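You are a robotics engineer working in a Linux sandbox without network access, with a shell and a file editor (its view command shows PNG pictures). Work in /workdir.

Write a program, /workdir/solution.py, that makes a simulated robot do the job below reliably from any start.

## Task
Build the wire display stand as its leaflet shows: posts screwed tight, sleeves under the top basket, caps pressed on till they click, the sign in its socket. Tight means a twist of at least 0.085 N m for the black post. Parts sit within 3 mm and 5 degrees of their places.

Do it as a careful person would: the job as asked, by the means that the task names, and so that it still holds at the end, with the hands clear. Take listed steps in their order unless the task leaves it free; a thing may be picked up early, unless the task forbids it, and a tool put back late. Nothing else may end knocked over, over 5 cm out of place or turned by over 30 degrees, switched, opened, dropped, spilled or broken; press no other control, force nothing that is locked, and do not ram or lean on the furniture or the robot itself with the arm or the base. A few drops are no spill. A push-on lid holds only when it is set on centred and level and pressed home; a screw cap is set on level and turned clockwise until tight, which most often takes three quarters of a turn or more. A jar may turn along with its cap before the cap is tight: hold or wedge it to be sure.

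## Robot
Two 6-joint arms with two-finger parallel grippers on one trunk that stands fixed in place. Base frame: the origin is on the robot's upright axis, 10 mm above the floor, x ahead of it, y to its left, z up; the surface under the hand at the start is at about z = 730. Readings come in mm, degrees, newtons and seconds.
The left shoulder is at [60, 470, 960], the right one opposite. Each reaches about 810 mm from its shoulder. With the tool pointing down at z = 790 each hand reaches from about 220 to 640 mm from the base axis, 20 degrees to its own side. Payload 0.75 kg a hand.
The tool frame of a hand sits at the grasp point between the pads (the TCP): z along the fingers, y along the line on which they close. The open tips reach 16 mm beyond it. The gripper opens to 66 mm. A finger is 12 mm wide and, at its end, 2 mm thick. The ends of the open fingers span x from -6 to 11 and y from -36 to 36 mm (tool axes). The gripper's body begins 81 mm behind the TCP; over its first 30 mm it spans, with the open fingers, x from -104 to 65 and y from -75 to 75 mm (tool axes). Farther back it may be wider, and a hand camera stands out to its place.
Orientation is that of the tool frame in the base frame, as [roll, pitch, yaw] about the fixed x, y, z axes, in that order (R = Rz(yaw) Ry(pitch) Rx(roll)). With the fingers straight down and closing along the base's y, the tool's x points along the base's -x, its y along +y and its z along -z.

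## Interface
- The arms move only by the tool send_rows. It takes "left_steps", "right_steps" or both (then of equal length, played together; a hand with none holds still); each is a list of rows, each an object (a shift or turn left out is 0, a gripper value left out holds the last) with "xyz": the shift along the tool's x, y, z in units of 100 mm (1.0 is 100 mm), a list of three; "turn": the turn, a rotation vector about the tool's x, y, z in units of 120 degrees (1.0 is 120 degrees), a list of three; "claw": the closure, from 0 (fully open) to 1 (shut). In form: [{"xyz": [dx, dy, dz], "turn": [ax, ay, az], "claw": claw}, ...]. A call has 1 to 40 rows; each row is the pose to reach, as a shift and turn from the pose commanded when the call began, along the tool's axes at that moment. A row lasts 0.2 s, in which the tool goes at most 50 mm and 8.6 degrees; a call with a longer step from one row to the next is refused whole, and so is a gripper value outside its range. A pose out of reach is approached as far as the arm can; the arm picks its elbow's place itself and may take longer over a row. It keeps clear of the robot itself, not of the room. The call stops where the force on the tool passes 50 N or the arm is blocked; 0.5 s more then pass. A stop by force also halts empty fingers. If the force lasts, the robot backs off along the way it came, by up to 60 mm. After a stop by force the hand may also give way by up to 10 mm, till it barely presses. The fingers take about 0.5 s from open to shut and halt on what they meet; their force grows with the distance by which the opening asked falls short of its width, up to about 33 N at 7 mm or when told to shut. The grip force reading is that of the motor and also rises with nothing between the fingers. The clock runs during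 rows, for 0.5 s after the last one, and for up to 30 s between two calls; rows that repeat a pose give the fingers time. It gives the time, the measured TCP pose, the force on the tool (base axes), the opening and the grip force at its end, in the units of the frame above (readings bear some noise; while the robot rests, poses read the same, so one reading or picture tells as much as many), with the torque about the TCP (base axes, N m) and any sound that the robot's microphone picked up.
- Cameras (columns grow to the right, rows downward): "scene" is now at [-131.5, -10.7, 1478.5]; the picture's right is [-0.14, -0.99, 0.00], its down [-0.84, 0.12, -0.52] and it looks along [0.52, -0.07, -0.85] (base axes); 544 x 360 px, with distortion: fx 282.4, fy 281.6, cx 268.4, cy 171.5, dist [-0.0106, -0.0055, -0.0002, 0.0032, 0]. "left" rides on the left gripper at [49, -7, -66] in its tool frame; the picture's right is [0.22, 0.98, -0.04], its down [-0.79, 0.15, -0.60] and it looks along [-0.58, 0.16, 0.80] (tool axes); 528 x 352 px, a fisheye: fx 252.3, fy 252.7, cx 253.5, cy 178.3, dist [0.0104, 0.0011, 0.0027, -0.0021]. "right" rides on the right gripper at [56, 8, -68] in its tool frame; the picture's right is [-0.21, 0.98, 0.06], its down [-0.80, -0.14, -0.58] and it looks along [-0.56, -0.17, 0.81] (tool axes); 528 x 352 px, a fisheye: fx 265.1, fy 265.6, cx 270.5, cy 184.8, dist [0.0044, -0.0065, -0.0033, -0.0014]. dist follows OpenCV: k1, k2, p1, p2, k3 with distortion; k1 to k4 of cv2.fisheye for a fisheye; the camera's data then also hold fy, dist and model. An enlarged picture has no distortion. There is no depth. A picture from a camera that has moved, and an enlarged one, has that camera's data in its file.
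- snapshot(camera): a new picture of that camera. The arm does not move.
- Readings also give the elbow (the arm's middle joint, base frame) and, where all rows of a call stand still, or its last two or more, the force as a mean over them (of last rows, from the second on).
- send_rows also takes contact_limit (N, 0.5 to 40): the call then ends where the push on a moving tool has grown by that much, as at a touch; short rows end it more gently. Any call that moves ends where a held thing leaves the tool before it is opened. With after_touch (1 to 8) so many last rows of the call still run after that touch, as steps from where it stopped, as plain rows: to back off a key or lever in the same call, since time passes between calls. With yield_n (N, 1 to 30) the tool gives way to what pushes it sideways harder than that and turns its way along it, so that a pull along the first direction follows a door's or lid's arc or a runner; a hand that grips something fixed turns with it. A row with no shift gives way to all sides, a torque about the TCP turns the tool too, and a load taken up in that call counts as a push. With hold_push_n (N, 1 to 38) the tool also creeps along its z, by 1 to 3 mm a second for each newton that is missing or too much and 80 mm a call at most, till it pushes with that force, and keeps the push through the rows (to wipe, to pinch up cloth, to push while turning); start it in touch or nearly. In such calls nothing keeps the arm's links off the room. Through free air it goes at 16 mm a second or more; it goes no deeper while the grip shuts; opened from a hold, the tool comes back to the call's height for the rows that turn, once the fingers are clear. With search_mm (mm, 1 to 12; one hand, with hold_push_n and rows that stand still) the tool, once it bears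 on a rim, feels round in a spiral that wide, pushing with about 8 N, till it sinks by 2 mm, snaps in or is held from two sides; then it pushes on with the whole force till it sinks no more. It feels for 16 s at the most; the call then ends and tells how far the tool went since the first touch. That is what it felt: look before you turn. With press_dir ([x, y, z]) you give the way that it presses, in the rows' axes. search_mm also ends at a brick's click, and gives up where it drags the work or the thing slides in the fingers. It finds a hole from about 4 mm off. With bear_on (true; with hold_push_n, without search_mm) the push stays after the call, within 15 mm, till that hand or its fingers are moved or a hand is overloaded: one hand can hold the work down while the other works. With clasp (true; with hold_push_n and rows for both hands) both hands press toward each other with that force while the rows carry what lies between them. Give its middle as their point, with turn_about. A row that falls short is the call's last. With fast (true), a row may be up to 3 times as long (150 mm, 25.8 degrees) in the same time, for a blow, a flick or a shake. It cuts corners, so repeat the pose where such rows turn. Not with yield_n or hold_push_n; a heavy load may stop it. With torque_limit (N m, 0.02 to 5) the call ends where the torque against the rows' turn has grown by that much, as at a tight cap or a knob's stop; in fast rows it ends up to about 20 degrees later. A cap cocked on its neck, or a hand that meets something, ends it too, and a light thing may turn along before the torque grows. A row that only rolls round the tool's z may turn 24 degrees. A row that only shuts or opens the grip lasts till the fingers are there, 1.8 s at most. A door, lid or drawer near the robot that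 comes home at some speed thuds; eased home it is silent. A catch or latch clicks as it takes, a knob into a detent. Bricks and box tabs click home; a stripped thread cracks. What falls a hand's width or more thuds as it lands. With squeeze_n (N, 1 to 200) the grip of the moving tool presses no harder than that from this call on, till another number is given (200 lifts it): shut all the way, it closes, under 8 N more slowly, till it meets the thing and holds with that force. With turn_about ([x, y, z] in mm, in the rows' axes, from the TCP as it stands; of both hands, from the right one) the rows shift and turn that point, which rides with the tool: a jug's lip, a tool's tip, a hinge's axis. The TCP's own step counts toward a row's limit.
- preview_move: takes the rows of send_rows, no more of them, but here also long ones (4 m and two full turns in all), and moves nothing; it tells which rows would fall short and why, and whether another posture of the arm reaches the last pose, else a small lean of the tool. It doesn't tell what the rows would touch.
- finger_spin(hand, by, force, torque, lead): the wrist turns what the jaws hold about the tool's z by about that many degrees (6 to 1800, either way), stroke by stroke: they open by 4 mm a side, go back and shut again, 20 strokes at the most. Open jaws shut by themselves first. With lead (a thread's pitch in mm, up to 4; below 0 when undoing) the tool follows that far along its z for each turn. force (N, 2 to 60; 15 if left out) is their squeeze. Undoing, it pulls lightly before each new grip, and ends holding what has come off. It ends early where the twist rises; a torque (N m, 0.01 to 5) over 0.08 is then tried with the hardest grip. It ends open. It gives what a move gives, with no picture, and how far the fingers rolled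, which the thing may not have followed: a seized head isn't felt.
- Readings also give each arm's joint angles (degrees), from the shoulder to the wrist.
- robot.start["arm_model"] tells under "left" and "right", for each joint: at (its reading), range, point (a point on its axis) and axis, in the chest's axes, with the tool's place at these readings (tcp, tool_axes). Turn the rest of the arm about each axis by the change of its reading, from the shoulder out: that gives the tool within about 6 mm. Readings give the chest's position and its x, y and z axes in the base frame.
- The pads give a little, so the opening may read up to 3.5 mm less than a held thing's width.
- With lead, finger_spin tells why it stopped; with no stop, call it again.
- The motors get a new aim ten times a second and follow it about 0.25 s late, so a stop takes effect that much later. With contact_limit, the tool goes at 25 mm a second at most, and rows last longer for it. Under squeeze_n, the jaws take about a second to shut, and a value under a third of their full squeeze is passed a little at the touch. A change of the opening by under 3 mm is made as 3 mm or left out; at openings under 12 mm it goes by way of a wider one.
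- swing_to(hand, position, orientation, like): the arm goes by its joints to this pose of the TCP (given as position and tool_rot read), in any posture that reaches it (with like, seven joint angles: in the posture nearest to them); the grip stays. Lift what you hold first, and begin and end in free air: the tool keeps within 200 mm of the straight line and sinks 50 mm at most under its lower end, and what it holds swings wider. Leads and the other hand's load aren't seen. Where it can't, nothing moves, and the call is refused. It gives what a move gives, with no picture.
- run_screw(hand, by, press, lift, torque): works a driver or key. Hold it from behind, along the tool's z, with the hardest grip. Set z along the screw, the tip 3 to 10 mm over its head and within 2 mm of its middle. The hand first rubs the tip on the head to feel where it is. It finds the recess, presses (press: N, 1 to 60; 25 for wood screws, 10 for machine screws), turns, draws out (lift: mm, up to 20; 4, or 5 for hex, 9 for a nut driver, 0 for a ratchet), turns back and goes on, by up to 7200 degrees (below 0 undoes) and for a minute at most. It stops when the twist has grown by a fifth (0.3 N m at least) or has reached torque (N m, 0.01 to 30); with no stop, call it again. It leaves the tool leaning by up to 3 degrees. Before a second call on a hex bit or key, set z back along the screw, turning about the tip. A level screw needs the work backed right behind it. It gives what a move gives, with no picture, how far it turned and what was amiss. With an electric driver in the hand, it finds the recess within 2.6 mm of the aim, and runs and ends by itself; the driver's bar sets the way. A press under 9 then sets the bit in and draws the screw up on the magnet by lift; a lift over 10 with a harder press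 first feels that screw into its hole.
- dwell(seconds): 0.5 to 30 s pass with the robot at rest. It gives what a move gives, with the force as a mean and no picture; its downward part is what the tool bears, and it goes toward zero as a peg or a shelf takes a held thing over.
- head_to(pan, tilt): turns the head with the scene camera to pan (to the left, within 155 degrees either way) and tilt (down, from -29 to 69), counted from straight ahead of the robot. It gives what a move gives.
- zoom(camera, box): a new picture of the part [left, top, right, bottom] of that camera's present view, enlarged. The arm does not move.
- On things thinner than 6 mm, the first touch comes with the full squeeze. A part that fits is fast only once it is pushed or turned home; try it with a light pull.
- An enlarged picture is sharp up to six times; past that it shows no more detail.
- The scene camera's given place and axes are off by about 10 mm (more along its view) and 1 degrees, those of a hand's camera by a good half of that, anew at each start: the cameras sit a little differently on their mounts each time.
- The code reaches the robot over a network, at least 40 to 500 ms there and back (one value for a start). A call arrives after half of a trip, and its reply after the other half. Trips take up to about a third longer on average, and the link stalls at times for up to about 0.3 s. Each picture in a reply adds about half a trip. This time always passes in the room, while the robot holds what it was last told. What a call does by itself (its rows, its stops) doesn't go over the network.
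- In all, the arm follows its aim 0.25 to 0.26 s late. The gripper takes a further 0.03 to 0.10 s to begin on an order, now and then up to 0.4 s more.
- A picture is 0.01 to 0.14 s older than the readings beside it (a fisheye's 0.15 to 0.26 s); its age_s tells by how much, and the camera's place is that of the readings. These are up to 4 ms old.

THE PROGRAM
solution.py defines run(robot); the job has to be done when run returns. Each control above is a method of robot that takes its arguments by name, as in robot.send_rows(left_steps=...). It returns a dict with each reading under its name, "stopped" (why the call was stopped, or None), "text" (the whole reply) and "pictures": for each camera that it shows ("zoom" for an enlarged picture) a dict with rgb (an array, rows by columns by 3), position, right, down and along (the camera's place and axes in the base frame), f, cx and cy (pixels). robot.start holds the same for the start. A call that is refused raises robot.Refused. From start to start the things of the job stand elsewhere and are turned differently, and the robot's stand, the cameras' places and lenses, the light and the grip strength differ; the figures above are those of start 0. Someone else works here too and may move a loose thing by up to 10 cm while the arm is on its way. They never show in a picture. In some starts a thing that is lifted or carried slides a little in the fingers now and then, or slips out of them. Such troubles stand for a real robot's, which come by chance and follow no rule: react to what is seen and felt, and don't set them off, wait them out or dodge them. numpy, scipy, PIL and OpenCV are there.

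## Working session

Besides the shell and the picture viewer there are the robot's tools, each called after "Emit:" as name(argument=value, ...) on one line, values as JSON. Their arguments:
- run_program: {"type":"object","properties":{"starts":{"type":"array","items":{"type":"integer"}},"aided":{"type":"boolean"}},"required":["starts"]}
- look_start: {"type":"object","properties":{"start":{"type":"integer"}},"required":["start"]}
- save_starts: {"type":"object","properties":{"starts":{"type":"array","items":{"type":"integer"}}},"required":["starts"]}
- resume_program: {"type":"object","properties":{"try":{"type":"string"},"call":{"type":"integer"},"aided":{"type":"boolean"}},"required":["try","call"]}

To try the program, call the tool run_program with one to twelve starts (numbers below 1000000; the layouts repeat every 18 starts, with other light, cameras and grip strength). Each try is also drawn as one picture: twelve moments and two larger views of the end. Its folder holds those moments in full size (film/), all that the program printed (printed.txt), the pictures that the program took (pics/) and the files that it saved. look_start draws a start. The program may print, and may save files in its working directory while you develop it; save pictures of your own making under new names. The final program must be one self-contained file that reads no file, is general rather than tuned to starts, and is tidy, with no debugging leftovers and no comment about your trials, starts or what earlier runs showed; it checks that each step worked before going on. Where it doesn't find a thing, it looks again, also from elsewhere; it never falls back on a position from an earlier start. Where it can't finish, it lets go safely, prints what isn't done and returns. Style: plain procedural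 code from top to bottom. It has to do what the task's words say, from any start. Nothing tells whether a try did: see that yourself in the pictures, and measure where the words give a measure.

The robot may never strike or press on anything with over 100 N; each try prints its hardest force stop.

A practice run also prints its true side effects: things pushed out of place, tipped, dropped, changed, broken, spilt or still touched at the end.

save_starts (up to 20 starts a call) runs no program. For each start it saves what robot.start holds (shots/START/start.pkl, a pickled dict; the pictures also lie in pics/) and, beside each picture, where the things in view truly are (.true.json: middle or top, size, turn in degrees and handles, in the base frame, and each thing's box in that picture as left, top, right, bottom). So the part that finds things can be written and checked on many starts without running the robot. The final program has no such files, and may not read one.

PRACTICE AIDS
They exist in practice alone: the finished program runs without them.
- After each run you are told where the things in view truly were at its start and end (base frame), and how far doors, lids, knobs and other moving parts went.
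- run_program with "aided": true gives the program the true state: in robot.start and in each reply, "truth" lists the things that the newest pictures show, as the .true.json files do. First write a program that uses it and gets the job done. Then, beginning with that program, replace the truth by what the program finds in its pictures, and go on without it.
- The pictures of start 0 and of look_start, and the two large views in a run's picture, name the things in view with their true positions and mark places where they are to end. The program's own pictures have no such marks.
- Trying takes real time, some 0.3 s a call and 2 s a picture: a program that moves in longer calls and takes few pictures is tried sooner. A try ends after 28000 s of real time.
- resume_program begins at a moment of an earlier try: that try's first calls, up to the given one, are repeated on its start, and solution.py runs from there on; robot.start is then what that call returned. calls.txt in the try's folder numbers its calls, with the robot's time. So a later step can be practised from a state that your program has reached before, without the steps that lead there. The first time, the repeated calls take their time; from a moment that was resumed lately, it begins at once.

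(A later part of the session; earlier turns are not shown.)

```bash
cd /workdir && cat src/skills.py
```

```text
# ---------------------------------------------------------------- measuring things close to the hands

def set_pose(job, thing, frame):
    """Note a thing's new pose; the parts that are on the base go along with it."""
    if thing is job["base"]:
        for part in job["things"]:
            if part["state"] in ("parked", "placed", "seated", "fitted") and part is not thing:
                part["pose"] = frame @ inverse(thing["pose"]) @ part["pose"]
        if thing["state"] == "fitted":
            job["work"] = frame
    thing["pose"] = frame


def unsettle(thing, degrees, millimetres, about=None):
    """Allow for a thing having turned and shifted a little, in its own axes or in the given ones."""
    thing["doubt"] = thing["doubt"] + doubt_of(degrees, millimetres, np.eye(4) if about is None else inverse(about) @ thing["pose"])


def is_good(fit):
    return fit["share"] > 0.42 and fit["count"] > 20


def fits_of(job, pics, thing):
    """Fit a thing to each picture. If one of them shows it badly, see whether it has slipped or been pushed."""
    tries = []
    if thing["state"] == "held":
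        about = thing["pose"] @ inverse(thing["held"])
        sway, give = {"basket": (0.7, 4.0), "sign": (0.1, 0.3)}.get(thing["kind"], (0.7, 1.2))
        levels = ((sway, 0.7, sway), 0.6), ((give, 5, give), (3, 0.7, 3)), ((give, 14, give), (8, 0.7, 8))
    else:
        about, levels = pics[0]["tool"], ((0.08, 0.5), (0.8, 2.5))
    for degrees, millimetres in levels:
        unsettle(thing, degrees, millimetres, about)
        if tries and thing["kind"] in WANTED and thing["state"] != "held":
            unsettle(thing, 8.0 if thing["kind"] in ("sleeve", "cap") else 2.0, 1.0)
        fits = [measure(job, pic, thing, thing["doubt"] + (j > 0) * doubt_of(0.25, 1.2, inverse(pic["pose"]) @ thing["pose"]))
                for j, pic in enumerate(pics)]
        known = ([fit["pose"] for fit in fits if fit["sure"] and is_good(fit)] + [thing["pose"]])[0]
        for fit in fits:
            fit["share"] *= fit["sure"] or abs(pose_gap(fit["pose"], known, SIGN_TOP * UP)[:3] @ known[:3, 2]) < 8
        tries.append((sum(fit["share"] for fit in fits) - 0.12 * len(tries), fits, thing["doubt"]))
        if all(fit["share"] > 0.95 - 0.2 * len(tries) or not fit["count"] for fit in fits) and any(map(is_good, fits)):
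            break
    _, fits, thing["doubt"] = max(tries, key=lambda one: one[0])
    return fits


def observe(job, pics, things):
    """Fit things to pictures; all cameras but the first may be a little off. Tells which things were seen."""
    cameras = [np.linalg.inv(doubt_of(0.25, 1.2)) * (1 if j else 1e4) for j in range(len(pics))]
    fits = [fits_of(job, pics, thing) for thing in things]
    normal = block_diag(*[np.linalg.inv(thing["doubt"]) for thing in things], *cameras)
    pull, seen = np.zeros(len(normal)), np.zeros(len(things), bool)
    for j, pic in enumerate(pics):
        for i, thing in enumerate(things):
            frame, fit = inverse(pic["pose"]) @ thing["pose"], fits[i][j]
            change = inverse(thing["pose"]) @ fit["pose"]
            note(job, "  fit", pic["n"], thing["kind"], fit["share"], int(fit["count"]), vector_of(change[:3, :3]), change[:3, 3])  #dev
            if is_good(fit):
                slopes = np.zeros((6, len(normal)))
                slopes[:, 6 * i:][:, :6], slopes[:, 6 * (len(things) + j):][:, :6] = np.eye(6), -motion_in(frame)
                depth = np.append(ORIGIN, inverse(frame)[:3, 3]) * (0.015 if thing["kind"] in ("sleeve", "cap") else 0.004)
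                told = np.linalg.inv(4 * np.linalg.inv(fit["told"] + 1e-4 * np.eye(6)) + doubt_of(0.03, 0.1) + np.outer(depth, depth))
                normal += slopes.T @ told @ slopes
                error = np.append(vector_of(change[:3, :3]), change[:3, 3])
                pull += slopes.T @ told @ error
                seen[i] |= fit["sure"]
    doubt = np.linalg.inv(normal)
    frames = [thing["pose"] @ pose(rot_of(step[:3]), step[3:]) for thing, step in zip(things, (doubt @ pull).reshape(-1, 6))]
    for thing, frame in zip(things, frames):
        set_pose(job, thing, frame)
    for i, thing in enumerate(things):
        thing.update(pose=frames[i] if seen[i] else thing["pose"], doubt=doubt[6 * i:, 6 * i:][:6, :6])
        for hand in HANDS:
            if job[hand]["load"] is thing:
                thing["held"] = inverse(true_tool(job, hand)) @ thing["pose"]
    return seen


def carried(job, hand):
    """What a hand holds, with its pose brought up to date."""
    thing = job[hand]["load"]
    if thing:
        thing["pose"] = true_tool(job, hand) @ thing["held"]
    return thing


def look(job, hands, things, points):
    """Measure things in new pictures, enlarged round the given points; one that is missed may have moved with the others."""
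    pics = [take_picture(job, hand, points) for hand in hands]
    for hand in HANDS:
        carried(job, hand)
    seen = observe(job, pics, things)
    return observe(job, pics, things) if seen.any() and not seen.all() else seen


def close_distances(points):
    return np.array([130, 170, 220, 300]) + length(np.ptp(points, axis=0)) / 3


def inspect(job, hand, things, cameras):
    """Measure some things from a place that is not yet in the list of cameras. Tells whether all were seen."""
    points = np.vstack([outer_points(job, thing) for thing in things])
    set_grip(job, hand, FULL_OPENING)
    cameras.append(face(job, hand, points.mean(0), close_distances(points), cameras, things))
    return look(job, [hand], things, points).all()


def locate(job, hand, part):
    """Measure a loose part from two sides; the sign may have slid along its slot."""
    cameras = []
    unsettle(part, 2.5, (20 if part["kind"] == "sign" else 3, 3, 1))
    if not sum(inspect(job, hand, [part], cameras) for _ in range(2)):
        raise Trouble("the %s is not where it was" % part["kind"])


def around(frame, *half):
    return apply(frame, grid(*[(-size, size) for size in half]))


# ---------------------------------------------------------------- taking things and setting them down

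THICKNESS = {"post": 15.9, "sleeve": 21.2, "cap": 21.6, "sign": 4.0, "tongue": 20.0, "base": 15.6, "basket": 3.6}


def is_gripping(job, hand, kind):
    return job[hand]["width"] > max(THICKNESS[kind] * job["scale"] - 4, 2.4 if kind == "basket" else 1.0)


def check_grip(job, hand):
    kind = job[hand]["load"]["kind"]
    if not is_gripping(job, hand, kind):
        raise Trouble("the %s has slipped from the %s hand" % (kind, hand))


def slide_to(job, hand, tool, step=5.0):
    if not glide(job, hand, tool, step):
        raise Trouble("the %s hand was stopped" % hand)


def leaned(hand, tool, degrees):
    """The tool's pose with the fingers turned outward, which lets the arm reach farther."""
    outward = rot_z(bearing(hand, tool[:3, 3]))
    return pose(outward @ rot_y(-degrees) @ outward.T @ tool[:3, :3], tool[:3, 3])


def pose_above(job, hand, tool, least):
    """The tool's pose lifted as far as is easy, and about by the given height at least; it leans if the arm is too short."""
    lean, extra = grid((0, 6, 12, 18, 26), (30, 20, 10, 0, -5, -10)).T
    tools = shift(np.outer(least + extra, UP)) @ leaned(hand, tool, lean)
    q = joints_for(hand, tools)
    if np.isnan(q).all():
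        raise Trouble("the %s hand cannot reach far enough" % hand)
    easy = (q[:, 2] > 30) & (free_room(job, hand, q, hand_balls(job, hand), obstacles(job)) > 6)
    return tools[np.argmax((easy | (extra <= 0)) & ~np.isnan(q[:, 0]))]


def come_above(job, hand, tool, least):
    travel(job, hand, joints_for(hand, pose_above(job, hand, tool, least)))


def rise(job, hand, least):
    """Lift a hand straight up from its work, leaning it a little if it must."""
    tool = true_tool(job, hand)
    try:
        goal = pose_above(job, hand, tool, least)
    except Trouble:
        goal = shift(least * UP) @ tool
    slide_to(job, hand, goal, 6.0)


def is_screened(job, hand, thing, tool):
    """Whether the sign hides a thing from the camera of a hand that is about to come down on it."""
    camera = apply(shift(LIFT[thing["kind"]] * UP) @ tool @ job[hand]["mount"], ORIGIN)
    sight = np.insert(np.linspace(camera, outer_points(job, thing).mean(0), 20), 3, np.linspace(2, 10, 20), axis=1)
    return thing["kind"] in ROUND and ball_gaps(sight, thing_prisms(job, "sign", things_of(job, "sign")[0]["pose"])).min() < 0


def close_in(job, hand, thing, tool, lift, up=UP):
    """Bring open fingers down round a thing, looking on the way. Returns the tool's pose, fitted to the thing."""
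    kind, planned = grip_of(thing, tool), thing["pose"]
    pads = pads_of(kind)
    spot = apply(inverse(planned) @ tool, pads)
    any_turn_fits = kind in ROUND and abs(planned[2, 2]) > 0.7
    in_sight = kind != "sign" and not is_screened(job, hand, thing, tool)
    come_above(job, hand, shift(lift * (up - UP)) @ tool, lift)
    for height in (0.9 * LIFT[kind], 0.0):
        if not look(job, [hand], [thing], outer_points(job, thing))[0] and not height and in_sight:
            raise Trouble("the %s is not where it was" % thing["kind"])
        turn = rot_z(0.0 if any_turn_fits else pose_gap(thing["pose"], planned)[5])
        goal = pose(turn @ tool[:3, :3], apply(thing["pose"], spot)) @ shift(-pads)
        tips = apply(goal, grid((-3, 8), np.array([-0.5, 0.5]) * OPENING[kind], (16,)))
        floor = job["table"] + BOARD_TOP * (off_board(job, tips) < -3) + (-2.5 if kind == "tongue" else 0.5)
        goal[2, 3] += max(np.max(floor - tips[:, 2]), 0) * (not any_turn_fits)
        if height:
            slide_to(job, hand, shift(height * up) @ goal)
    settle(job, hand, shift(0.85 * LIFT[kind] * up) @ goal, pads, 2.0, 5.0)
    slide_to(job, hand, goal, 4.0)
    gap = settle(job, hand, goal, pads, 1.2, 6.0 if kind == "tongue" else 1.5)
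    note(job, "close in", kind, gap)  #dev
    if length(gap * [1, 1, {"base": 0.7, "post": 0.7, "tongue": 0.4}.get(kind, 1)]) > 3.5:
        raise Trouble("the %s hand does not get round the %s" % (hand, kind))
    return goal


def grip(job, hand, thing, goal):
    """Shut the fingers on a thing, and note how it should now lie between them."""
    kind = grip_of(thing, goal)
    pads = pads_of(kind)
    off = (apply(inverse(true_tool(job, hand)) @ goal, pads) - pads) * [1, 0, 1]
    if set_grip(job, hand, 0.0) > THICKNESS[kind] * job["scale"] + 3 or not is_gripping(job, hand, kind):
        raise Trouble("the %s hand does not get hold of the %s (%.1f mm)" % (hand, kind, job[hand]["width"]))
    held = shift(off - pads) @ inverse(goal) @ thing["pose"]
    axis = held[:3, {"tongue": 0, "sign": 1}.get(kind, 2)]
    squared = rot_of(np.degrees(np.cross(axis, unit(axis * ([0, 1, 0] if thing["kind"] == "sign" else [1, kind not in ROUND, 1])))))
    thing.update(state="held", held=pose(squared, pads) @ held)
    thing["doubt"] = doubt_of((1.0, 2.0, 1.0), (1.2, 0.7, 1.2), shift(-pads) @ thing["held"])
    thing["as gripped"] = {key: thing[key] for key in ("held", "doubt")}
    job[hand]["load"] = thing
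    note(job, "grip", hand, kind, job[hand]["width"], off)  #dev


def take_hold(job, hand, thing, tool):
    job["at hand"] = thing
    thing.update(home=thing["pose"], corner=None)
    park(job, OTHER[hand])
    if is_screened(job, hand, thing, tool):
        locate(job, hand, thing)
        tool = shift(pose_gap(thing["pose"], thing["home"])[:3]) @ tool
        note(job, "screened", pose_gap(thing["pose"], thing["home"]))  #dev
    set_grip(job, hand, OPENING[grip_of(thing, tool)])
    unsettle(thing, (2.5, 2.5, 1.5) if thing["kind"] in WANTED else (0.5, 0.5, 1.0), (3, 3, 1.5))
    grip(job, hand, thing, close_in(job, hand, thing, tool, lift_of(job, thing["kind"], thing["pose"])))


def take(job, hand, thing, tool):
    """Grip a thing and lift it. The sign is leant toward the board's middle as it comes, else the board may hang on its tongue."""
    lift = lift_of(job, thing["kind"], thing["pose"])
    take_hold(job, hand, thing, tool)
    if thing["kind"] == "sign" and off_board(job, thing["pose"][:3, 3]) < 0 and tilt_of(thing["pose"]) < 15:
        frame = carried(job, hand)["pose"] @ shift(10 * UP)
        side = np.sign(apply(inverse(frame), job["board"]["pose"][:3, 3])[1])
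        leant = pose(rot_z(yaw_of(frame)) @ rot_x(-4 * side), frame[:3, 3] + 4 * UP)
        slide_to(job, hand, leant @ inverse(frame) @ true_tool(job, hand), 1.5)
    rise(job, hand, lift)
    check_grip(job, hand)


def let_go(job, hand, state):
    thing = job[hand]["load"]
    set_pose(job, thing, true_tool(job, hand) @ thing["held"])
    thing["state"] = state
    job[hand]["load"] = None
    set_grip(job, hand, OPENING[grip_of(thing, true_tool(job, hand))])


def pass_on(job, giver):
    """Hand the sign to the other hand."""
    taker, sign = OTHER[giver], carried(job, giver)
    kind = grip_of(sign, true_tool(job, giver))
    if kind == "tongue":
        unsettle(sign, (3, 0, 3), 0.0)
        look(job, [giver], [sign], outer_points(job, sign))
    cost, giving, taking = plan_passing(job, kind, giver, sign["held"][None], seat_costs(job, "sign"), obstacles(job))[0]
    note(job, "pass", kind, cost)  #dev
    if cost == np.inf:
        raise Trouble("the sign cannot be handed over")
    taken = inverse(taking) @ giving @ sign["held"]
    park(job, taker)
    travel(job, giver, joints_for(giver, giving))
    settle(job, giver, giving, within=2.0, height=2.0)
    check_grip(job, giver)
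    unsettle(carried(job, giver), 2.5, 2.0, giving)
    if kind == "tongue":
        inspect(job, taker, [sign], [])
    set_grip(job, taker, OPENING["sign"])
    goal = close_in(job, taker, sign, sign["pose"] @ inverse(taken), LIFT["sign"], sign["pose"][:3, 2])
    grip(job, taker, sign, goal)
    job[giver]["load"] = None
    set_grip(job, giver, OPENING[kind])
    tool = true_tool(job, giver)
    slide_to(job, giver, shift(LIFT[kind] * (-tool[:3, 2] if kind == "tongue" else UP)) @ tool)
    check_grip(job, taker)


def leaving_costs(job, hand, frames, lift, prisms):
    """The twins of these poses, and the cost of leaving the load at each as the hand holds it."""
    thing = job[hand]["load"]
    twins = (frames[..., None, :, :] @ twins_of(thing["kind"])).reshape(-1, 4, 4)
    return twins, stance_costs(job, hand, thing["kind"], twins, thing["held"], lift - 8, prisms, -3.0)


def stance_for(job, hand, frames, lift, prisms):
    """The twin of these poses in which the hand can best leave its load."""
    twins, costs = leaving_costs(job, hand, frames, lift, prisms)
    if costs.min(initial=np.inf) == np.inf:
        raise Trouble("the %s hand cannot set the %s down as it holds it" % (hand, job[hand]["load"]["kind"]))
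    return twins[np.argmin(costs + variety(job, len(costs)))]


def put(job, hand, spots):
    """Set the load down, the basket on the base and any other on the table, and see where it stands."""
    thing, base = job[hand]["load"], job["base"]
    kind = thing["kind"]
< truncated lines 307-386 >
...one] - balls[:, :3]) - balls[:, 3]).min((1, 2)),
                         ball_gaps(np.insert(sight[:, 2:], 3, 0.0, axis=-1), obstacles(job)).min(-1))
    ways = unit(cameras - target)
    own_way = unit(apply(true_tool(job, worker) @ job[worker]["mount"], ORIGIN) - target)
    cost = (length(cameras - target) / 80 + np.maximum(14 - blocked, 0) / 4 + 2 * (ways @ own_way) ** 2
            + 6 * (ways[:, 2] - 0.6) ** 2 + posture_cost(q) / 4 + askance_cost(cameras, [thing]))
    travel(job, hand, q[np.argmin(cost + variety(job, len(q)))])
    return True


def insert(job, hand, corner=0):
    """Lower the load onto its seat: at each rim line it up by sight, feel whether it sinks, and try close by till it does."""
    thing = job[hand]["load"]
    kind, thing["corner"] = thing["kind"], corner
    base, job["heard"] = job["basket" if kind == "sign" else "base"], ""
    rims = np.array([ENTRY[kind]] + [SLEEVE_TOP - FLANGE] * (kind == "basket")) * job["scale"]
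    park(job, OTHER[hand])
    look(job, [hand], [thing], outer_points(job, carried(job, hand)))
    prisms = obstacles(job) if kind == "post" else later_obstacles(job, kind, (), corner if kind in ROUND else None)
    check_grip(job, hand)
    place = inverse(base["pose"]) @ stance_for(job, hand, seat(job, kind, corner), rims[0] + LOOK_GAP, prisms)

    def tool_at(height, aside=(0, 0)):
        return base["pose"] @ shift([*aside, height]) @ place @ inverse(thing["held"])

    def offset():
        return apply(inverse(base["pose"]) @ true_tool(job, hand) @ thing["held"], ORIGIN) - place[:3, 3]

    def see(hands, load_too=True):
        size = {"basket": (120, 70, 25), "sign": (45, 10, 40), "post": (25, 25, 60)}.get(kind, (18, 18, 45))
        seen = look(job, hands, [thing, base], around(base["pose"] @ place @ shift(rims[0] * UP), *size))
        if not seen[1] or (load_too and not seen[0]):
            raise Trouble("the %s or the stand is not to be seen where it should be" % kind)

    def sinks(rim, aside):
        check_grip(job, hand)
        see(eyes)
        mouth = thing["held"][:3, 3]
        glide(job, hand, tool_at(rim + 3.5, aside), 3.0, mouth)
        if kind not in ROUND:
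            see(eyes)
        settle(job, hand, tool_at(rim + 3, aside), mouth, 0.7 * SEARCH_STEP[kind], 1.2, 8, LEVER.get(kind, 0.0))
        before = offset() - rim * UP  #dev
        nudge(job, hand, pose_gap(tool_at(rim - PROBE[kind], aside), true_tool(job, hand), mouth), mouth, LEVER.get(kind, 0.0), False, 4)
        note(job, "probe", kind, attempt, before, offset() - rim * UP, job[hand]["force"])  #dev
        if offset()[2] < rim - 0.5 * PROBE[kind]:
            see(eyes)
            note(job, "seen", offset() - rim * UP, pose_gap(thing["pose"], base["pose"] @ place)[3:])  #dev
        return offset()[2] < rim - 0.5 * PROBE[kind] and length(offset()[:2]) < 5

    come_above(job, hand, tool_at(rims[0]), LOOK_GAP)
    eyes = [hand] + [OTHER[hand]] * watch(job, OTHER[hand], carried(job, hand), apply(base["pose"] @ place, rims[0] * UP), offset()[2])
    unsettle(base, (0.2, 0.2, 0.7), (2, 2, 1))
    see(eyes, False)
    glide(job, hand, tool_at(rims[0] + LOOK_GAP - 3), 3.0)
    for rim in rims:
        for attempt in range(16):
            aside = SEARCH_STEP[kind] * np.sqrt(max(attempt - 1, 0) * (1 + job["attempt"] % 2)) * rot_z(137.5 * attempt)[:2, 0]
            aside[1] *= 1 + attempt / 6 * (kind == "sign")
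            if sinks(rim, aside):
                break
            glide(job, hand, shift((rim + 10 - offset()[2]) * UP) @ true_tool(job, hand), 4.0, learn=False)
        else:
            raise Trouble("the %s does not go onto its seat" % kind)
    if kind not in ("post", "cap"):
        glide(job, hand, tool_at(rim - 18 if kind == "sleeve" else -1, aside), 2.5, thing["held"][:3, 3], learn=False)
        note(job, "down", offset(), job[hand]["force"])  #dev
    if kind == "sign" and len(eyes) > 1:
        unsettle(thing, 0.0, (0, 4, 0))
        see(eyes[1:])
        note(job, "witness", offset())  #dev
        if abs(offset()[1]) > 4:
            rise(job, hand, LIFT[kind])
            raise Trouble("the sign has gone down beside its socket")
    let_go(job, hand, "placed")
    thing["pose"] = base["pose"] @ place if kind == "sleeve" else thing["pose"]
    rise(job, hand, rims[0] + 10 if kind == "basket" else LIFT[kind])
    thing["doubt"] = SIGN_PLAY if kind == "sign" else doubt_of(1.5, (1.0, 1.0, 2.0))
    unsettle(base, (0.1, 0.1, 0.5), (1.5, 1.5, 0.5))
    see(eyes)
    note(job, "placed", kind, seat_error(job, thing))  #dev


def seat_error(job, thing):
    """How far a part stands beside and above its seat, and how far it leans."""
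    frame = inverse(seat(job, thing["kind"], thing["corner"])) @ thing["pose"]
    return np.array([length(frame[:2, 3]), frame[2, 3], tilt_of(frame)])


def sits_right(job, thing, proud=0.0):
    """Whether a part is seen on its seat, with some more play for one that is not yet home."""
    beside, above, lean = seat_error(job, thing)
    return beside < 3.0 + proud / 3 and -4.0 < above < 3.0 + proud and lean < 4.0 + proud


def nearer_hand(job, thing):
    """The empty hand whose shoulder is nearer to a thing; the other one is drawn back."""
    hand = min(HANDS, key=lambda hand: (bool(job[hand]["load"]), length(thing["pose"][:3, 3] - SHOULDER[hand])))
    park(job, OTHER[hand])
    return hand


def is_on_seat(job, thing, proud=0.0):
    """Whether a part sits right; where the last look says no, closer ones from other sides decide."""
    cameras, seen = [], False
    while not sits_right(job, thing, proud) and len(cameras) < 3:
        unsettle(thing, 1.0, 2.0)
        unsettle(job["base"], (0.2, 0.2, 0.7), (2, 2, 1))
        seen |= inspect(job, nearer_hand(job, thing), [thing, job["base"]], cameras)
        note(job, "second look", thing["kind"], seen, seat_error(job, thing))  #dev
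    if cameras and not seen:
        raise Trouble("the %s is not to be seen on its seat" % thing["kind"])
    return sits_right(job, thing, proud)


def roll(job, hand, degrees, step, **options):
    """Turn the hand about its fingers, clockwise as it looks. Tells whether it went all the way."""
    turns = np.linspace(0, SIDE[hand] * degrees, 1 + int(np.ceil(abs(degrees) / step + 1e-9)))[1:]
    return play(job, hand, job[hand]["aim"] + np.outer(turns, np.eye(6)[5]), **options)


def steady(job, hand, post):
    """Set a hand's fingers loosely round another corner, so that the stand cannot turn with the post. Tells whether it got there."""
    top = apply(post["pose"], UP * POST_LENGTH * job["scale"])
    forearm = arm_balls(OTHER[hand], true_joints(job, OTHER[hand]), np.zeros((0, 4)))
    swept = [prism(top, 0, (0, 0), radius, top[2] + bottom, top[2] + 220) for radius, bottom in ((100, 25), (140, 55))]
    swept += [prism(ball, 0, (0, 0), 60, ball[2] - 120, ball[2] + 60) for ball in forearm]
    posts, choices = in_state(things_of(job, "post"), "fitted"), []
    for thing in [job["base"]] + posts:
        kind = thing["kind"]
        tools = thing["pose"] @ twins_of(kind)[:, None] @ inverse(holds_of(job, kind)[0])
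        spots = apply(tools, pads_of(kind))[..., :2]
        askew = np.sum(tools[..., :2, 1] * unit(spots - top[:2]), axis=-1)
        costs = hold_costs(job, hand, kind, thing["pose"], obstacles(job, [thing]) + swept) + 20 * askew ** 2
        costs[np.abs(askew) > 0.6] = np.inf
        for part in [post] + posts * (kind == "base"):
            costs[length(spots - part["pose"][:2, 3]) < 30] = np.inf
        choices.append((costs.min(), tools.reshape(-1, 4, 4)[np.argmin(costs + variety(job, costs.shape))]))
    cost, tool = min(choices, key=lambda choice: choice[0])
    note(job, "steady", hand, [choice[0] for choice in choices], 180 - tilt_of(tool), length(tool[:2, 3] - top[:2]))  #dev
    if cost > 30 or job["attempt"] > 2:
        return False
    set_grip(job, hand, OPENING["base"])
    unsettle(job["base"], (0.5, 0.5, 1.0), (3, 3, 1.5))
    close_in(job, hand, job["base"], tool, LIFT["base"])
    set_grip(job, hand, LOOSE_HOLD)
    return True


def screw_in(job, post):
    """Turn a post down its stud, stroke by stroke, till it takes well over the twist that is asked."""
    base, pads = job["base"], UP * PAD_DEPTH["post"]
    across = np.array([SHOULDER[hand][1] * pose_gap(post["pose"], base["pose"])[1] < 0 for hand in HANDS])
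    costs = upright_costs(job, base["pose"])[:, post["corner"]] + 1.5 * across
    hand = HANDS[costs.argmin()] if costs.min() < np.inf else nearer_hand(job, post)

    def grasp():
        return upright_over(hand, seat(job, "post", post["corner"]) @ shift(UP * (GRASP_HEIGHT["post"] * job["scale"] + 2))) @ shift(-pads)

    park(job, OTHER[hand])
    set_grip(job, hand, 30.0)
    come_above(job, hand, grasp(), 30.0)
    steadied, down = steady(job, OTHER[hand], post), False
    enough, tugs = (0.17, 5) if steadied else (0.125, 3)
    unsettle(base, (0.2, 0.2, 0.7), (2, 2, 1))
    for stroke in range(12):
        unsettle(base, (0.1, 0.1, 1.0), (1.5, 1.5, 0.7), post["pose"])
        if not look(job, [hand], [base], outer_points(job, base))[0] and not stroke:
            raise Trouble("the stand is not where it was")
        if not stroke:
            settle(job, hand, shift(27 * UP) @ grasp(), pads, 2.5, 5.0)
            slide_to(job, hand, grasp(), 4.0)
        roll(job, hand, (-25 if down else -138) - SIDE[hand] * job[hand]["q"][5], 22.0)
        gap = settle(job, hand, pose(true_tool(job, hand)[:3, :3], grasp()[:3, 3]), within=1.0, height=2.0)
        if length(gap) > 6 or not 0.7 < set_grip(job, hand, 0.0) / THICKNESS["post"] / job["scale"] < 1.15:
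            raise Trouble("the post is not between the fingers")
        play(job, hand, [command_for(job, hand, true_joints(job, hand), 0.8 * SHOULDER_DOWN)])
        free = roll(job, hand, 50, 2.5, torque_limit=PROOF_TWIST) if down else roll(job, hand, 270, 6.9, torque_limit=0.08)
        twists = [job[hand]["torque"][2]]
        while not free and len(twists) <= tugs and min(twists[-2:]) < enough:
            roll(job, hand, 2.5, 1.0)
            twists.append(job[hand]["torque"][2])
        note(job, "stroke", stroke, gap, free, job[hand]["q"][5], np.array(twists), pose_gap(grasp(), true_tool(job, hand))[:3])  #dev
        set_grip(job, hand, 28.0)
        if not free and (down or min(twists[-2:]) >= enough):
            break
        down = not free
    else:
        raise Trouble("the post does not get tight")
    if steadied:
        set_grip(job, OTHER[hand], OPENING["base"])
        rise(job, OTHER[hand], LIFT["base"])
    rise(job, hand, 30.0)
    unsettle(base, (0.1, 0.1, 2.5), (1.5, 1.5, 0.5), post["pose"])
    post.update(pose=seat(job, "post", post["corner"]) @ shift(UP), doubt=doubt_of(0.5, (1.5, 1.5, 2.0)))
    roll(job, hand, -SIDE[hand] * job[hand]["q"][5] + 0.1, 22.0)
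    look(job, [hand], [post, base], around(post["pose"] @ shift(45 * UP), 30, 30, 100))
    note(job, "screwed", seat_error(job, post))  #dev


def press_home(job, cap):
    """Press a cap with the shut fingertips, harder and harder, till it clicks."""
    hand, base = nearer_hand(job, cap), job["base"]
    leans = np.arange(0.0, 25, 4)
    stances = leaned(hand, upright_over(hand, shift(cap["pose"][:3, 3] + 40 * UP)), leans)
    lean = leans[np.argmin(np.nan_to_num(posture_cost(joints_for(hand, stances)), nan=99.0) + (leans / 14) ** 2)]
    tips = np.array([min(2.5 + lean / 2, 6.0), 0.0, 16.0])

    def tool_at(gap):
        upright = pose(base["pose"][:3, :3], apply(cap["pose"], UP * (CAP_TOP * job["scale"] + gap)))
        return leaned(hand, upright_over(hand, upright), lean) @ shift(-tips)

    set_grip(job, hand, OPENING["cap"])
    come_above(job, hand, tool_at(0), 14.0)
    unsettle(base, (0.1, 0.1, 0.5), (1.5, 1.5, 1.0))
    unsettle(cap, 0.5, 1.2)
    if not look(job, [hand], [cap, base], around(cap["pose"], 35, 35, 35))[0]:
        raise Trouble("the cap is not on its post")
    set_grip(job, hand, 0.0)
    slide_to(job, hand, tool_at(4), 3.0)
    settle(job, hand, tool_at(3), tips, 1.0)
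    glide(job, hand, tool_at(-1), 1.5, tips, learn=False)
    touch, q = job[hand]["aim"], true_joints(job, hand)
    for force in (10, 16, 22, 28, 34, 40, 46, 52):
        job[hand]["push"] = force
        done = play(job, hand, np.linspace(job[hand]["aim"], command_for(job, hand, q, SHOULDER_DOWN), 4)[1:])
        clicked = "snap" in job["heard"] or "click" in job["heard"]
        note(job, "press", force, pose_gap(true_tool(job, hand), tool_at(0), tips)[:3], job[hand]["force"], clicked)  #dev
        if clicked or not done:
            break
    job[hand]["push"] = 0.0
    play(job, hand, np.linspace(job[hand]["aim"], touch, 6)[1:])
    rise(job, hand, 25.0)
    set_grip(job, hand, OPENING["cap"])
    cap.update(pose=seat(job, "cap", cap["corner"]) @ shift(UP), doubt=doubt_of(1.0, (1.5, 1.5, 3.0)))
    if not look(job, [hand], [cap, base], around(cap["pose"], 35, 35, 35))[0]:
        raise Trouble("the cap is not on its post")
    note(job, "pressed", seat_error(job, cap))  #dev
    if not clicked and job["attempt"] < 3:
        raise Trouble("the cap does not click")
    if not clicked:
        job["unsure"].append("a cap was pressed as hard as the arm can, but no click was heard")


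def overhang(job, sign):
    """How far the sign's top edge stands off its place, across the socket."""
    return abs(apply(inverse(seat(job, "sign")) @ sign["pose"], UP * SIGN_TOP * job["scale"])[1])


def set_upright(job, sign):
    """Tip a sign that leans in its socket's play back between the fingers."""
    def see():
        sign["doubt"] = SIGN_PLAY
        unsettle(job["basket"], (0.1, 0.1, 0.5), (1.5, 1.5, 0.5))
        if not look(job, eyes, [sign, job["basket"]], around(sign["pose"] @ shift(30 * UP), 60, 10, 45))[1]:
            raise Trouble("the stand is not where it was")

    costs = np.array([hold_costs(job, hand, "sign", seat(job, "sign"), obstacles(job, [sign])) for hand in HANDS])
    if costs.min() == np.inf:
        raise Trouble("no hand can reach the sign")
    side, twin, hold = np.unravel_index(costs.argmin(), costs.shape)
    hand, grasp = HANDS[side], twins_of("sign")[twin] @ inverse(holds_of(job, "sign")[0][hold])
    park(job, OTHER[hand])
    set_grip(job, hand, 36.0)
    come_above(job, hand, seat(job, "sign") @ grasp, LIFT["sign"])
    eyes = [hand] + [OTHER[hand]] * watch(job, OTHER[hand], sign, apply(sign["pose"], 30 * UP), LIFT["sign"] + 30)
    see()
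    for opening in (5.0, 0.0, 5.0, 0.0):
        slide_to(job, hand, seat(job, "sign") @ grasp, 4.0)
        settle(job, hand, seat(job, "sign") @ grasp, pads_of("sign"), 0.5, 3.0, lever=LEVER["sign"])
        set_grip(job, hand, opening)
        set_grip(job, hand, 36.0)
        rise(job, hand, LIFT["sign"])
        see()
        note(job, "overhang", overhang(job, sign))  #dev
        if overhang(job, sign) < MOST_OVERHANG:
            return
    raise Trouble("the sign leans in its socket")
```

```bash
cd /workdir && cat src/steps.py src/start.py
```

```text
# ---------------------------------------------------------------- finding things again

def find_shelf(job, shelf, reach):
    """Search for a shelf round the place where it was; the basket may also have come down askew. Tells whether it was found."""
    hand, kind, state, rods = nearer_hand(job, shelf), shelf["kind"], shelf["state"], rods_of(job, shelf["kind"])
    heights = job["table"] + np.array([0, 20, 40]) if state == "lost" else shelf["pose"][2, 3:]
    levels = pose(rot_z(yaw_of(shelf["pose"])), np.outer(heights, UP) + shelf["pose"][:3, 3] * [1, 1, 0])
    set_grip(job, hand, FULL_OPENING)
    face(job, hand, levels[0, :3, 3], 1.5 * reach + np.array([220, 260, 310]), things=job["things"])
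    pic = take_picture(job, hand, around(levels[0], 130 + reach, 130 + reach, 0))
    others = [job["base"]] if kind == "basket" else in_state([job["basket"]], "held")
    hidden, levels = covered_by(job, pic, others * (state != "parked")), inverse(pic["pose"]) @ levels
    fits = [fit_shelf(job, pic, kind, search_level(pic, rods, level, some, 15 + some / 4, hidden), (3, 2, 1.5, 1.5), hidden, 0.15)
            for level in levels for some in (12, reach)]
    if kind == "basket" and state != "parked":
        x, y, turn = grid(*[np.arange(-reach, reach + 1, 8)] * 2, np.arange(-36, 37, 6)).T
        guesses = np.vstack(levels[:, None] @ pose(rot_z(turn), np.stack([x, y, 0 * x], -1)))
        frames = [fit["pose"] for fit in fits] + [search_shelf(pic, rods, guesses, hidden, (6, 5, 4, 3, 2.5, 2, 1.5))]
        fits += [fit_shelf(job, pic, kind, frame, hidden=hidden) for frame in frames]
    fit = max(fits, key=lambda fit: fit["share"])
    frame, former = pic["pose"] @ fit["pose"], shelf["pose"]
    note(job, "shelf", kind, fit["share"], pose_gap(frame, shelf["pose"]))  #dev
    if fit["share"] < 0.35:
        return False
    set_pose(job, shelf, frame if kind == "basket" else pose(rot_z(yaw_of(frame)), [*frame[:2, 3], job["table"]]))
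    shelf["doubt"] = doubt_of(1.0, 3.0) if kind == "basket" else doubt_of((0.3, 0.3, 1.0), (3, 3, 1.5))
    seen = look(job, [hand], [shelf], outer_points(job, shelf))[0]
    if not seen:
        set_pose(job, shelf, former)
    elif kind == "basket":
        on_base = inverse(job["base"]["pose"]) @ shelf["pose"]
        shelf["state"] = "parked" if length(on_base[:2, 3]) < 70 and on_base[2, 3] > 30 and tilt_of(on_base) < 5 else "loose"
    return seen


def resting_poses(job, part):
    """The ways in which a part may stand or lie where it is."""
    frame = part["pose"]
    centre = outer_points(job, part).mean(0)
    rots = [frame[:3, :3]]
    if part["kind"] == "sleeve" and part["state"] != "loose":
        return seat(job, "sleeve", part["corner"]) @ shift(np.outer(np.arange(0, ENTRY["sleeve"], 10), UP))
    if is_fallen_sign(part):
        return frame @ pose(rot_x(np.arange(-20, 21, 10)), SIGN_TOP * UP) @ shift(-SIGN_TOP * UP)
    if part["kind"] == "sign" and part["state"] == "loose":
        slide, tip = np.vstack([grid(np.arange(-30, 31, 10), (0,)), grid((-20, 0, 20), (-38, -19, 19, 38))]).T
        return frame @ pose(rot_y(tip), np.outer(slide, [1, 0, 0]) + PLATE_FOOT * UP) @ shift(-PLATE_FOOT * UP)
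    if part["kind"] == "post" and tilt_of(frame) > 45:
        rots.append(frame[:3, :3] @ rot_x(180.0))
    if part["kind"] in ("sleeve", "cap") and part["state"] == "loose":
        rots = [np.eye(3), rot_x(180.0), *rot_z(np.arange(0, 360, 30)) @ rot_x(90.0 + 9 * (part["kind"] == "sleeve"))]
    return pose(np.array(rots), centre) @ shift(-apply(inverse(frame), centre))


def identify(job, part):
    """Look closely at a part's place from two sides, and find how it stands or lies. If it is not there, it is lost."""
    hand, state, frames, points = nearer_hand(job, part), part["state"], resting_poses(job, part), outer_points(job, part)
    set_grip(job, hand, FULL_OPENING)
    cameras, pics, choices = [], [], []
    for _ in range(2):
        cameras.append(face(job, hand, points.mean(0), close_distances(points), cameras, [part]))
        pics.append(take_picture(job, hand, points))
    part["state"] = "lost"
    for frame in frames:
        middle = shift(-apply(inverse(frame), points.mean(0)))
        first = measure(job, pics[0], dict(part, pose=frame), doubt_of(3.0 if abs(frame[2, 2]) > 0.7 else 9.0, 4.0, middle))
        second = measure(job, pics[1], dict(part, pose=first["pose"]), doubt_of(3.0, 2.5, middle))
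        choices.append((np.mean([fit["share"] * (fit["count"] > 20) for fit in (first, second)]) + 0.02 * frame[2, 2], second["pose"]))
    share, frame = max(choices, key=lambda choice: choice[0])
    note(job, "identify", part["kind"], np.array([choice[0] for choice in choices]), frame[:3, 3], tilt_of(frame))  #dev
    if share > (0.6 if part["kind"] in ("sleeve", "cap") else 0.45):
        part.update(state=state, pose=frame, doubt=doubt_of(2.0, 1.5))
        observe(job, pics, [part])


def search_table(job):
    """Survey the table anew, and have a close look at each part that turns up in a new place."""
    sure = [(part["kind"], part["pose"]) for part in in_state(things_of(job, *WANTED), "loose")]
    last_seen = np.mean([part["pose"][:2, 3] for part in in_state(job["things"], "lost")], axis=0)
    places = np.vstack([places_to_see(job), np.clip(last_seen + grid((-50, 50), (-50, 50)), (330, job["corner"][1, 3] + 60), (680, 500))])
    views, cameras, ruled_out = [], [], {kind: [] for kind in WANTED}
    for turn in range(6):
        if turn % 2 == 0:
            draw_back(job)
            job["surveyed"] = False
            views += look_over(job, places, cameras)
            job["surveyed"] = True
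        read_views(job, views, ruled_out)
        for part in in_state(things_of(job, *WANTED), "loose"):
            same = [frame for kind, frame in sure if kind == part["kind"] and length(frame[:3, 3] - part["pose"][:3, 3]) < 5]
            if same:
                part["pose"] = same[0]
                continue
            identify(job, part)
            if part["state"] == "lost":
                ruled_out[part["kind"]].append(part["pose"])
            else:
                sure.append((part["kind"], part["pose"]))
        if not in_state(job["things"], "lost"):
            return
    raise Trouble("the %s is nowhere to be seen" % in_state(job["things"], "lost")[0]["kind"])


def draw_back(job):
    """Bring both hands clear of the work. They keep what they carry, and let go of all else."""
    for hand in HANDS:
        thing = job[hand]["load"]
        job[hand]["push"] = 0.0
        if thing:
            set_grip(job, hand, 0.0)
        if thing is job["base"]:
            let_go(job, hand, "loose")
        elif thing and not is_gripping(job, hand, thing["kind"]):
            let_go(job, hand, "lost")
        elif not thing and job[hand]["asked"] <= LOOSE_HOLD:
            set_grip(job, hand, job[hand]["width"] + 12)
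    for hand in sorted(HANDS, key=lambda hand: bool(job[hand]["load"])):
        for _ in range(3):
            if clearance(job, hand, true_joints(job, hand), hand_balls(job, hand), obstacles(job)) < 7:
                rise(job, hand, 22.0)
        park(job, hand)


def recover(job):
    """After a step has gone wrong, draw back and see how things stand now."""
    job["surveyed"] = job["begun"]
    draw_back(job)
    if not job["begun"]:
        return
    for shelf in [job["base"]] + in_state([job["basket"]], "loose", "parked", "lost"):
        if not find_shelf(job, shelf, 120):
            raise Trouble("the %s is nowhere to be seen" % shelf["kind"])
    part = job["at hand"]
    if part["kind"] == "sign" and part["state"] == "held":
        part.update(part["as gripped"])
    if part["kind"] in WANTED and part["state"] == "lost" and part["corner"] is not None:
        part.update(state="placed", pose=seat(job, part["kind"], part["corner"]))
    if part["kind"] in WANTED and part["state"] in ("loose", "placed", "seated"):
        identify(job, part)
    if in_state(job["things"], "lost"):
        empty_hands(job)
        search_table(job)


# ---------------------------------------------------------------- the steps of the job

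def check_parts(job):
    """Have a closer look at the sign, which the hands pass closely, and at the small parts that showed but faintly."""
    for part in in_state(things_of(job, "sign", "sleeve", "cap"), "loose"):
        if part["kind"] == "sign" or part["likeness"] < 0.7:
            identify(job, part)
    if in_state(job["things"], "lost"):
        search_table(job)


def make_room(job):
    """Choose the work place. If the posts' holder leaves none, push its near end a little aside."""
    if choose_work_place(job, 6.0):
        return
    if not job.get("made room"):
        posts = sorted(things_of(job, "post"), key=lambda post: post["pose"][0, 3])
        drag_by(job, posts[1], 53 * unit(np.cross(UP, posts[-1]["pose"][:3, 3] - posts[0]["pose"][:3, 3])))
        job["made room"] = True
        park(job, "left")
        for post in posts:
            post["state"] = "lost"
        search_table(job)
    if not choose_work_place(job, 2.5):
        raise Trouble("there is no place for the base where the hands reach all its corners")


def relay(job, thing, plan):
    if plan["cost"] == np.inf:
        raise Trouble("no hand can move the %s as it has to" % thing["kind"])
    take(job, plan["hand"], thing, plan["tool"])
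    put(job, plan["hand"], plan["spot"])


def park_basket(job):
    """The basket lies where the hands reach best, so it is laid across the base, clear of the studs, till its turn comes."""
    base, basket = job["base"], job["basket"]
    empty_hands(job)
    for _ in range(3):
        studs = placed_balls(base["pose"], np.insert(CORNERS + UP * STUD_FOOT, 3, 0.0, axis=1) * job["scale"])
        if basket["state"] == "parked" and ball_gaps(studs, thing_prisms(job, "basket", basket["pose"])).min() > 25:
            job["parking"] = inverse(base["pose"]) @ basket["pose"]
            return
        plan = plan_parking(job)
        job["parking"] = inverse(base["pose"]) @ plan["spot"]
        relay(job, basket, plan)
    raise Trouble("the basket does not stay across the base")


def shift_board(job, way):
    """Slide the board by the sign that stands in it; the parts on it go along."""
    sign = things_of(job, "sign")[0]
    riders = [part for part in in_state(things_of(job, "sleeve", "cap"), "loose") if off_board(job, part["pose"][:3, 3]) < -3]
    locate(job, nearer_hand(job, sign), sign)
    went = drag_by(job, sign, way)
    note(job, "board", way, went)  #dev
    for thing in riders + [job["board"]]:
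        thing["pose"] = shift(went) @ thing["pose"]
    for part in riders:
        unsettle(part, 0.0, (4, 4, 0))
    job["board shift"] = job["board shift"] + went


def move_parts(job, reserved, is_in_way):
    """Carry the small parts that are in the way to free spots outside the reserved room."""
    for kind in ("sleeve", "cap"):
        for part, corner, _ in pairings(job, kind):
            if is_in_way(part, ball_gaps(placed_balls(part["pose"], thing_balls(job, kind)), reserved).min()):
                note(job, "move", kind, part["pose"][:3, 3])  #dev
                relay(job, part, plan_relay(job, part, seat_costs(job, kind, corner), reserved + base_lane(job)))


def base_lane(job):
    """The room that the base needs on its way to its work place."""
    if job["base"]["state"] == "fitted":
        return []
    walk = plan_slide(job, obstacles(job, things_of(job, "base", "basket", "sleeve", "cap")))["walk"]
    return [one for frame in [*walk[::3], job["work"]] for one in thing_prisms(job, "basket", frame)]


def taking_cost(job, part, later=False):
    prisms = later_obstacles(job, part["kind"], [part]) if later else obstacles(job, [part])
    return least_costs(job, part["kind"], part["pose"], prisms).min()


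def is_covered(job, part):
    """Whether the sign, with the board in its own place, keeps the hands from a part behind it."""
    sign = things_of(job, "sign")[0]
    frame = shift(-job["board shift"]) @ sign["pose"]
    prisms = obstacles(job, [part, sign]) + thing_prisms(job, "sign", frame)
    is_behind = 0 < part["pose"][0, 3] - frame[0, 3] < 130 and not is_fallen_sign(sign)
    return is_behind and least_costs(job, part["kind"], part["pose"], prisms).min() > 2 * RELAY_COST


def uncover_parts(job):
    """Draw the board forward till the parts behind the sign can be taken out, and push it back."""
    empty_hands(job)
    sign, board = things_of(job, "sign")[0], job["board"]
    way = -42 * unit(sign["pose"][:3, 1] * [1, 1, 0] * np.sign(sign["pose"][0, 1]))
    for _ in range(3):
        covered = [part for part in in_state(things_of(job, "sleeve", "cap"), "loose") if is_covered(job, part)]
        if not covered:
            break
        lane = [box_in(shift(step) @ board["pose"], (0, 0), board["boxes"][0][1], 0, 0, 12) for step in (way, -job["board shift"])]
        if length(job["board shift"]) < 60 and max(taking_cost(job, part) for part in covered) > 2 * RELAY_COST:
            move_parts(job, lane, lambda part, gap: gap < 0 and off_board(job, part["pose"][:3, 3]) > -3
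                       and off_board(job, part["pose"][:3, 3] - way) < off_board(job, part["pose"][:3, 3]) - 2)
            shift_board(job, way)
        else:
            move_parts(job, lane, lambda part, gap: any(part is one for one in covered))
    if job["board shift"].any():
        shift_board(job, -job["board shift"])
        job["board shift"] = ORIGIN


def drag_base(job):
    """Draw the base toward its work place by one corner; at that reach it is too heavy to lift."""
    base, basket = job["base"], job["basket"]
    plan = plan_slide(job, obstacles(job, [base, basket]))
    note(job, "walk", plan["hand"], plan["cost"], len(plan["walk"]) // 13, pose_gap(plan["path"][-1], plan["path"][0]), 180 - tilt_of(plan["tool"]))  #dev
    if plan["cost"] == np.inf:
        raise Trouble("the base cannot be slid to its work place")
    hand = plan["hand"]
    take_hold(job, hand, base, plan["tool"])
    joints = [true_joints(job, hand)]
    for tool in plan["path"][1:] @ inverse(base["held"]):
        tool[2, 3] = true_tool(job, hand)[2, 3] + 1.0
        joints += straight_joints(hand, joints[-1], tool, 6.0)
    if not follow(job, hand, joints[1:], learn=False):
        raise Trouble("the base is stuck")
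    lead = np.zeros(3)
    for _ in range(4):
        missing = pose_gap(tool, true_tool(job, hand), pads_of("base"))[:3] * [1, 1, 0]
        if length(missing) > 2.5:
            lead += unit(missing) * min(length(missing), 5.0)
            glide(job, hand, shift(lead) @ tool, 4.0, learn=False)
    note(job, "dragged", hand, job[hand]["width"], lead, missing)  #dev
    let_go(job, hand, "loose")
    rise(job, hand, LIFT["base"])
    if not (find_shelf(job, base, 48) and find_shelf(job, basket, 48)):
        raise Trouble("the base is not where it was slid to")
    note(job, "slid", pose_gap(plan["path"][-1], base["pose"]), off_work_place(job, base["pose"]), pose_gap(base["pose"] @ job["parking"], basket["pose"]))  #dev


def slide_base(job):
    """Clear the base's way and bring it to its work place, in as many goes as it takes."""
    base = job["base"]
    for go in range(10):
        park_basket(job)
        if off_work_place(job, base["pose"]) < 6 + 1.5 * go and upright_costs(job, base["pose"]).min(0).max() < np.inf:
            base["state"], job["work"] = "fitted", base["pose"]
            return
        move_parts(job, base_lane(job), lambda part, gap: gap < 8 or taking_cost(job, part, True) > taking_cost(job, part) + RELAY_COST)
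        drag_base(job)
    raise Trouble("the base does not come to its work place")


def lay_out_parts(job):
    """Move the small parts that could not be carried to the stand from where they are."""
    empty_hands(job)
    for kind in ("sleeve", "cap"):
        for part, corner, cost in pairings(job, kind):
            if cost > 1.5 * RELAY_COST:
                plan = plan_relay(job, part, seat_costs(job, kind, corner))
                note(job, "lay out", kind, corner, cost, plan["cost"])  #dev
                if plan["cost"] < cost - 2:
                    relay(job, part, plan)


def fetch(job, kind, corner):
    """Get a part for this corner in hand, by way of a spot on the table if need be; one that sits askew there comes first."""
    parts = things_of(job, kind)
    astray = [part for part in in_state(parts, "loose") if length(pose_gap(part["pose"], seat(job, kind, corner))[:2]) < 15]
    thing = (astray + parts)[0]
    if kind in ROUND and not astray:
        thing = next(part for part, paired, _ in pairings(job, kind) if paired == corner)
    job["at hand"] = thing
    if kind == "sign":
        locate(job, nearer_hand(job, thing), thing)
    onward = seat_costs(job, kind, corner if kind in ROUND else None)
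    for _ in range(3):
        plan = plan_fetch(job, thing, onward, obstacles(job, [thing] + [job["board"]] * is_fallen_sign(thing)), kind == "sign")
        note(job, "fetch", kind, corner, plan["hand"], plan["cost"], 180 - tilt_of(plan["tool"]))  #dev
        if plan["cost"] < np.inf:
            take(job, plan["hand"], thing, plan["tool"])
            return
        if kind in ("sleeve", "cap") and is_covered(job, thing):
            uncover_parts(job)
        elif kind in ROUND:
            relay(job, thing, plan_relay(job, thing, onward))
    raise Trouble("no hand can bring the %s to the stand" % kind)


def loaded_hand(job):
    return next(hand for hand in HANDS if job[hand]["load"])


def fit_part(job, kind, corner=0):
    """Bring a part to its seat and make it fast, going on from wherever an earlier attempt has left it."""
    parts = things_of(job, kind)
    if kind in ROUND and job["attempt"] % 2 == 0:
        empty_hands(job)
    if not in_state(parts, "held", "placed", "seated"):
        fetch(job, kind, corner)
        mark(job, "has-%s%d" % (kind, corner))  #dev
    if in_state(parts, "held"):
        for limit in (15, 30) if kind == "sign" else ():
            if leaving_costs(job, loaded_hand(job), seat(job, kind), ENTRY[kind] + LOOK_GAP, obstacles(job))[1].min() > limit:
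                pass_on(job, loaded_hand(job))
        insert(job, loaded_hand(job), corner)
        mark(job, "on-%s%d" % (kind, corner))  #dev
    thing = in_state(parts, "placed", "seated")[0]
    if thing["state"] == "placed" and not is_on_seat(job, thing, 3.5 * (kind in ("post", "cap", "sign"))):
        thing["state"] = "loose"
        raise Trouble("the %s has not come onto its seat" % kind)
    thing["state"] = "seated"
    if kind == "post":
        screw_in(job, thing)
    if kind == "cap":
        press_home(job, thing)
    if kind == "sign" and overhang(job, thing) > MOST_OVERHANG:
        set_upright(job, thing)
    if not is_on_seat(job, thing):
        raise Trouble("the %s does not sit right" % kind)
    thing.update(state="fitted", pose=seat(job, kind, corner) if kind in ROUND else thing["pose"])


# ---------------------------------------------------------------- the whole job

ATTEMPTS = 6
STEPS = [("find how the arms and cameras stand", calibrate, ()), ("find the parts", survey, ()),
         ("check the parts", check_parts, ()), ("choose the work place", make_room, ()), ("lay the basket aside", park_basket, ()),
         ("free the parts behind the sign", uncover_parts, ()), ("bring the base to the work place", slide_base, ()),
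         ("lay out the small parts", lay_out_parts, ())]
STEPS += [("fit %s %d" % (kind, count + 1) if kind in ROUND else "fit the " + kind, fit_part, (kind, corner))
          for kind in ("post", "sleeve", "basket", "cap", "sign") for count, corner in enumerate(CORNER_ORDER[:WANTED.get(kind, 1)])]


def new_job(robot):
    """All that is known of the arms and the things. A thing is lost, loose, held, parked, placed, seated or fitted."""
    kinds = ["base", "basket"] + [kind for kind, count in WANTED.items() for _ in range(count)]
    things = [{"kind": kind, "pose": np.eye(4), "doubt": doubt_of(0.3, 1.0), "corner": None,
               "state": "lost" if kind in WANTED else "loose"} for kind in kinds]
    job = {"robot": robot, "things": things, "base": things[0], "basket": things[1], "at hand": things[0], "fixtures": [],
           "views": [], "surveyed": False, "begun": False, "corner": shift([290.0, -200.0, 0.0]),
           "board shift": ORIGIN, "attempt": 0, "chance": np.random.default_rng(4), "unsure": []}
    for hand in HANDS:
        job[hand] = {"way": np.zeros(6), "sag": np.zeros(6), "friction": np.zeros(6), "load": None, "asked": FULL_OPENING}
    note_readings(job, robot.start)
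    for hand in HANDS:
        pic = robot.start["pictures"][hand]
        axes = Rotation.from_matrix(np.array([pic["right"], pic["down"], pic["along"]]).T).as_matrix()
        job[hand].update(lens=pic, told_mount=inverse(job[hand]["read"]) @ pose(axes, pic["position"]), aim=job[hand]["q"])
    unknowns = np.zeros(len(FIRST_DOUBT))
    unknowns[[FIRST_UNKNOWN["scale"], FIRST_UNKNOWN["table"]]] = 0.96, 738.0
    use_unknowns(job, unknowns)
    return job


def succeeds(job, action, *details):
    """Do something, and say what went wrong if it cannot be done."""
    try:
        action(job, *details)
        return True
    except (Trouble, job["robot"].Refused, ValueError) as trouble:
        print("Setback: %s." % trouble)
        trace(job)  #dev
        return False


def carry_out(job, steps):
    """Take the steps in turn, each again after a setback. Returns those that are left undone."""
    for number, (text, step, details) in enumerate(steps):
        for attempt in range(ATTEMPTS):
            job["attempt"] = attempt
            if (not attempt or succeeds(job, recover)) and succeeds(job, step, *details):
                mark(job, NAMES[[one[0] for one in STEPS].index(text)])  #dev
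                break
        else:
            succeeds(job, draw_back)
            succeeds(job, empty_hands)
            return steps[number:]
    return []


def run(robot):
    job = new_job(robot)
    undone = carry_out(job, STEPS)
    for _ in range(3):
        if succeeds(job, draw_back):
            break
    for doubt in job["unsure"]:
        print("Not sure: %s." % doubt)
    print("Not done: %s." % "; ".join(text for text, _, _ in undone) if undone else "The stand is built.")
```

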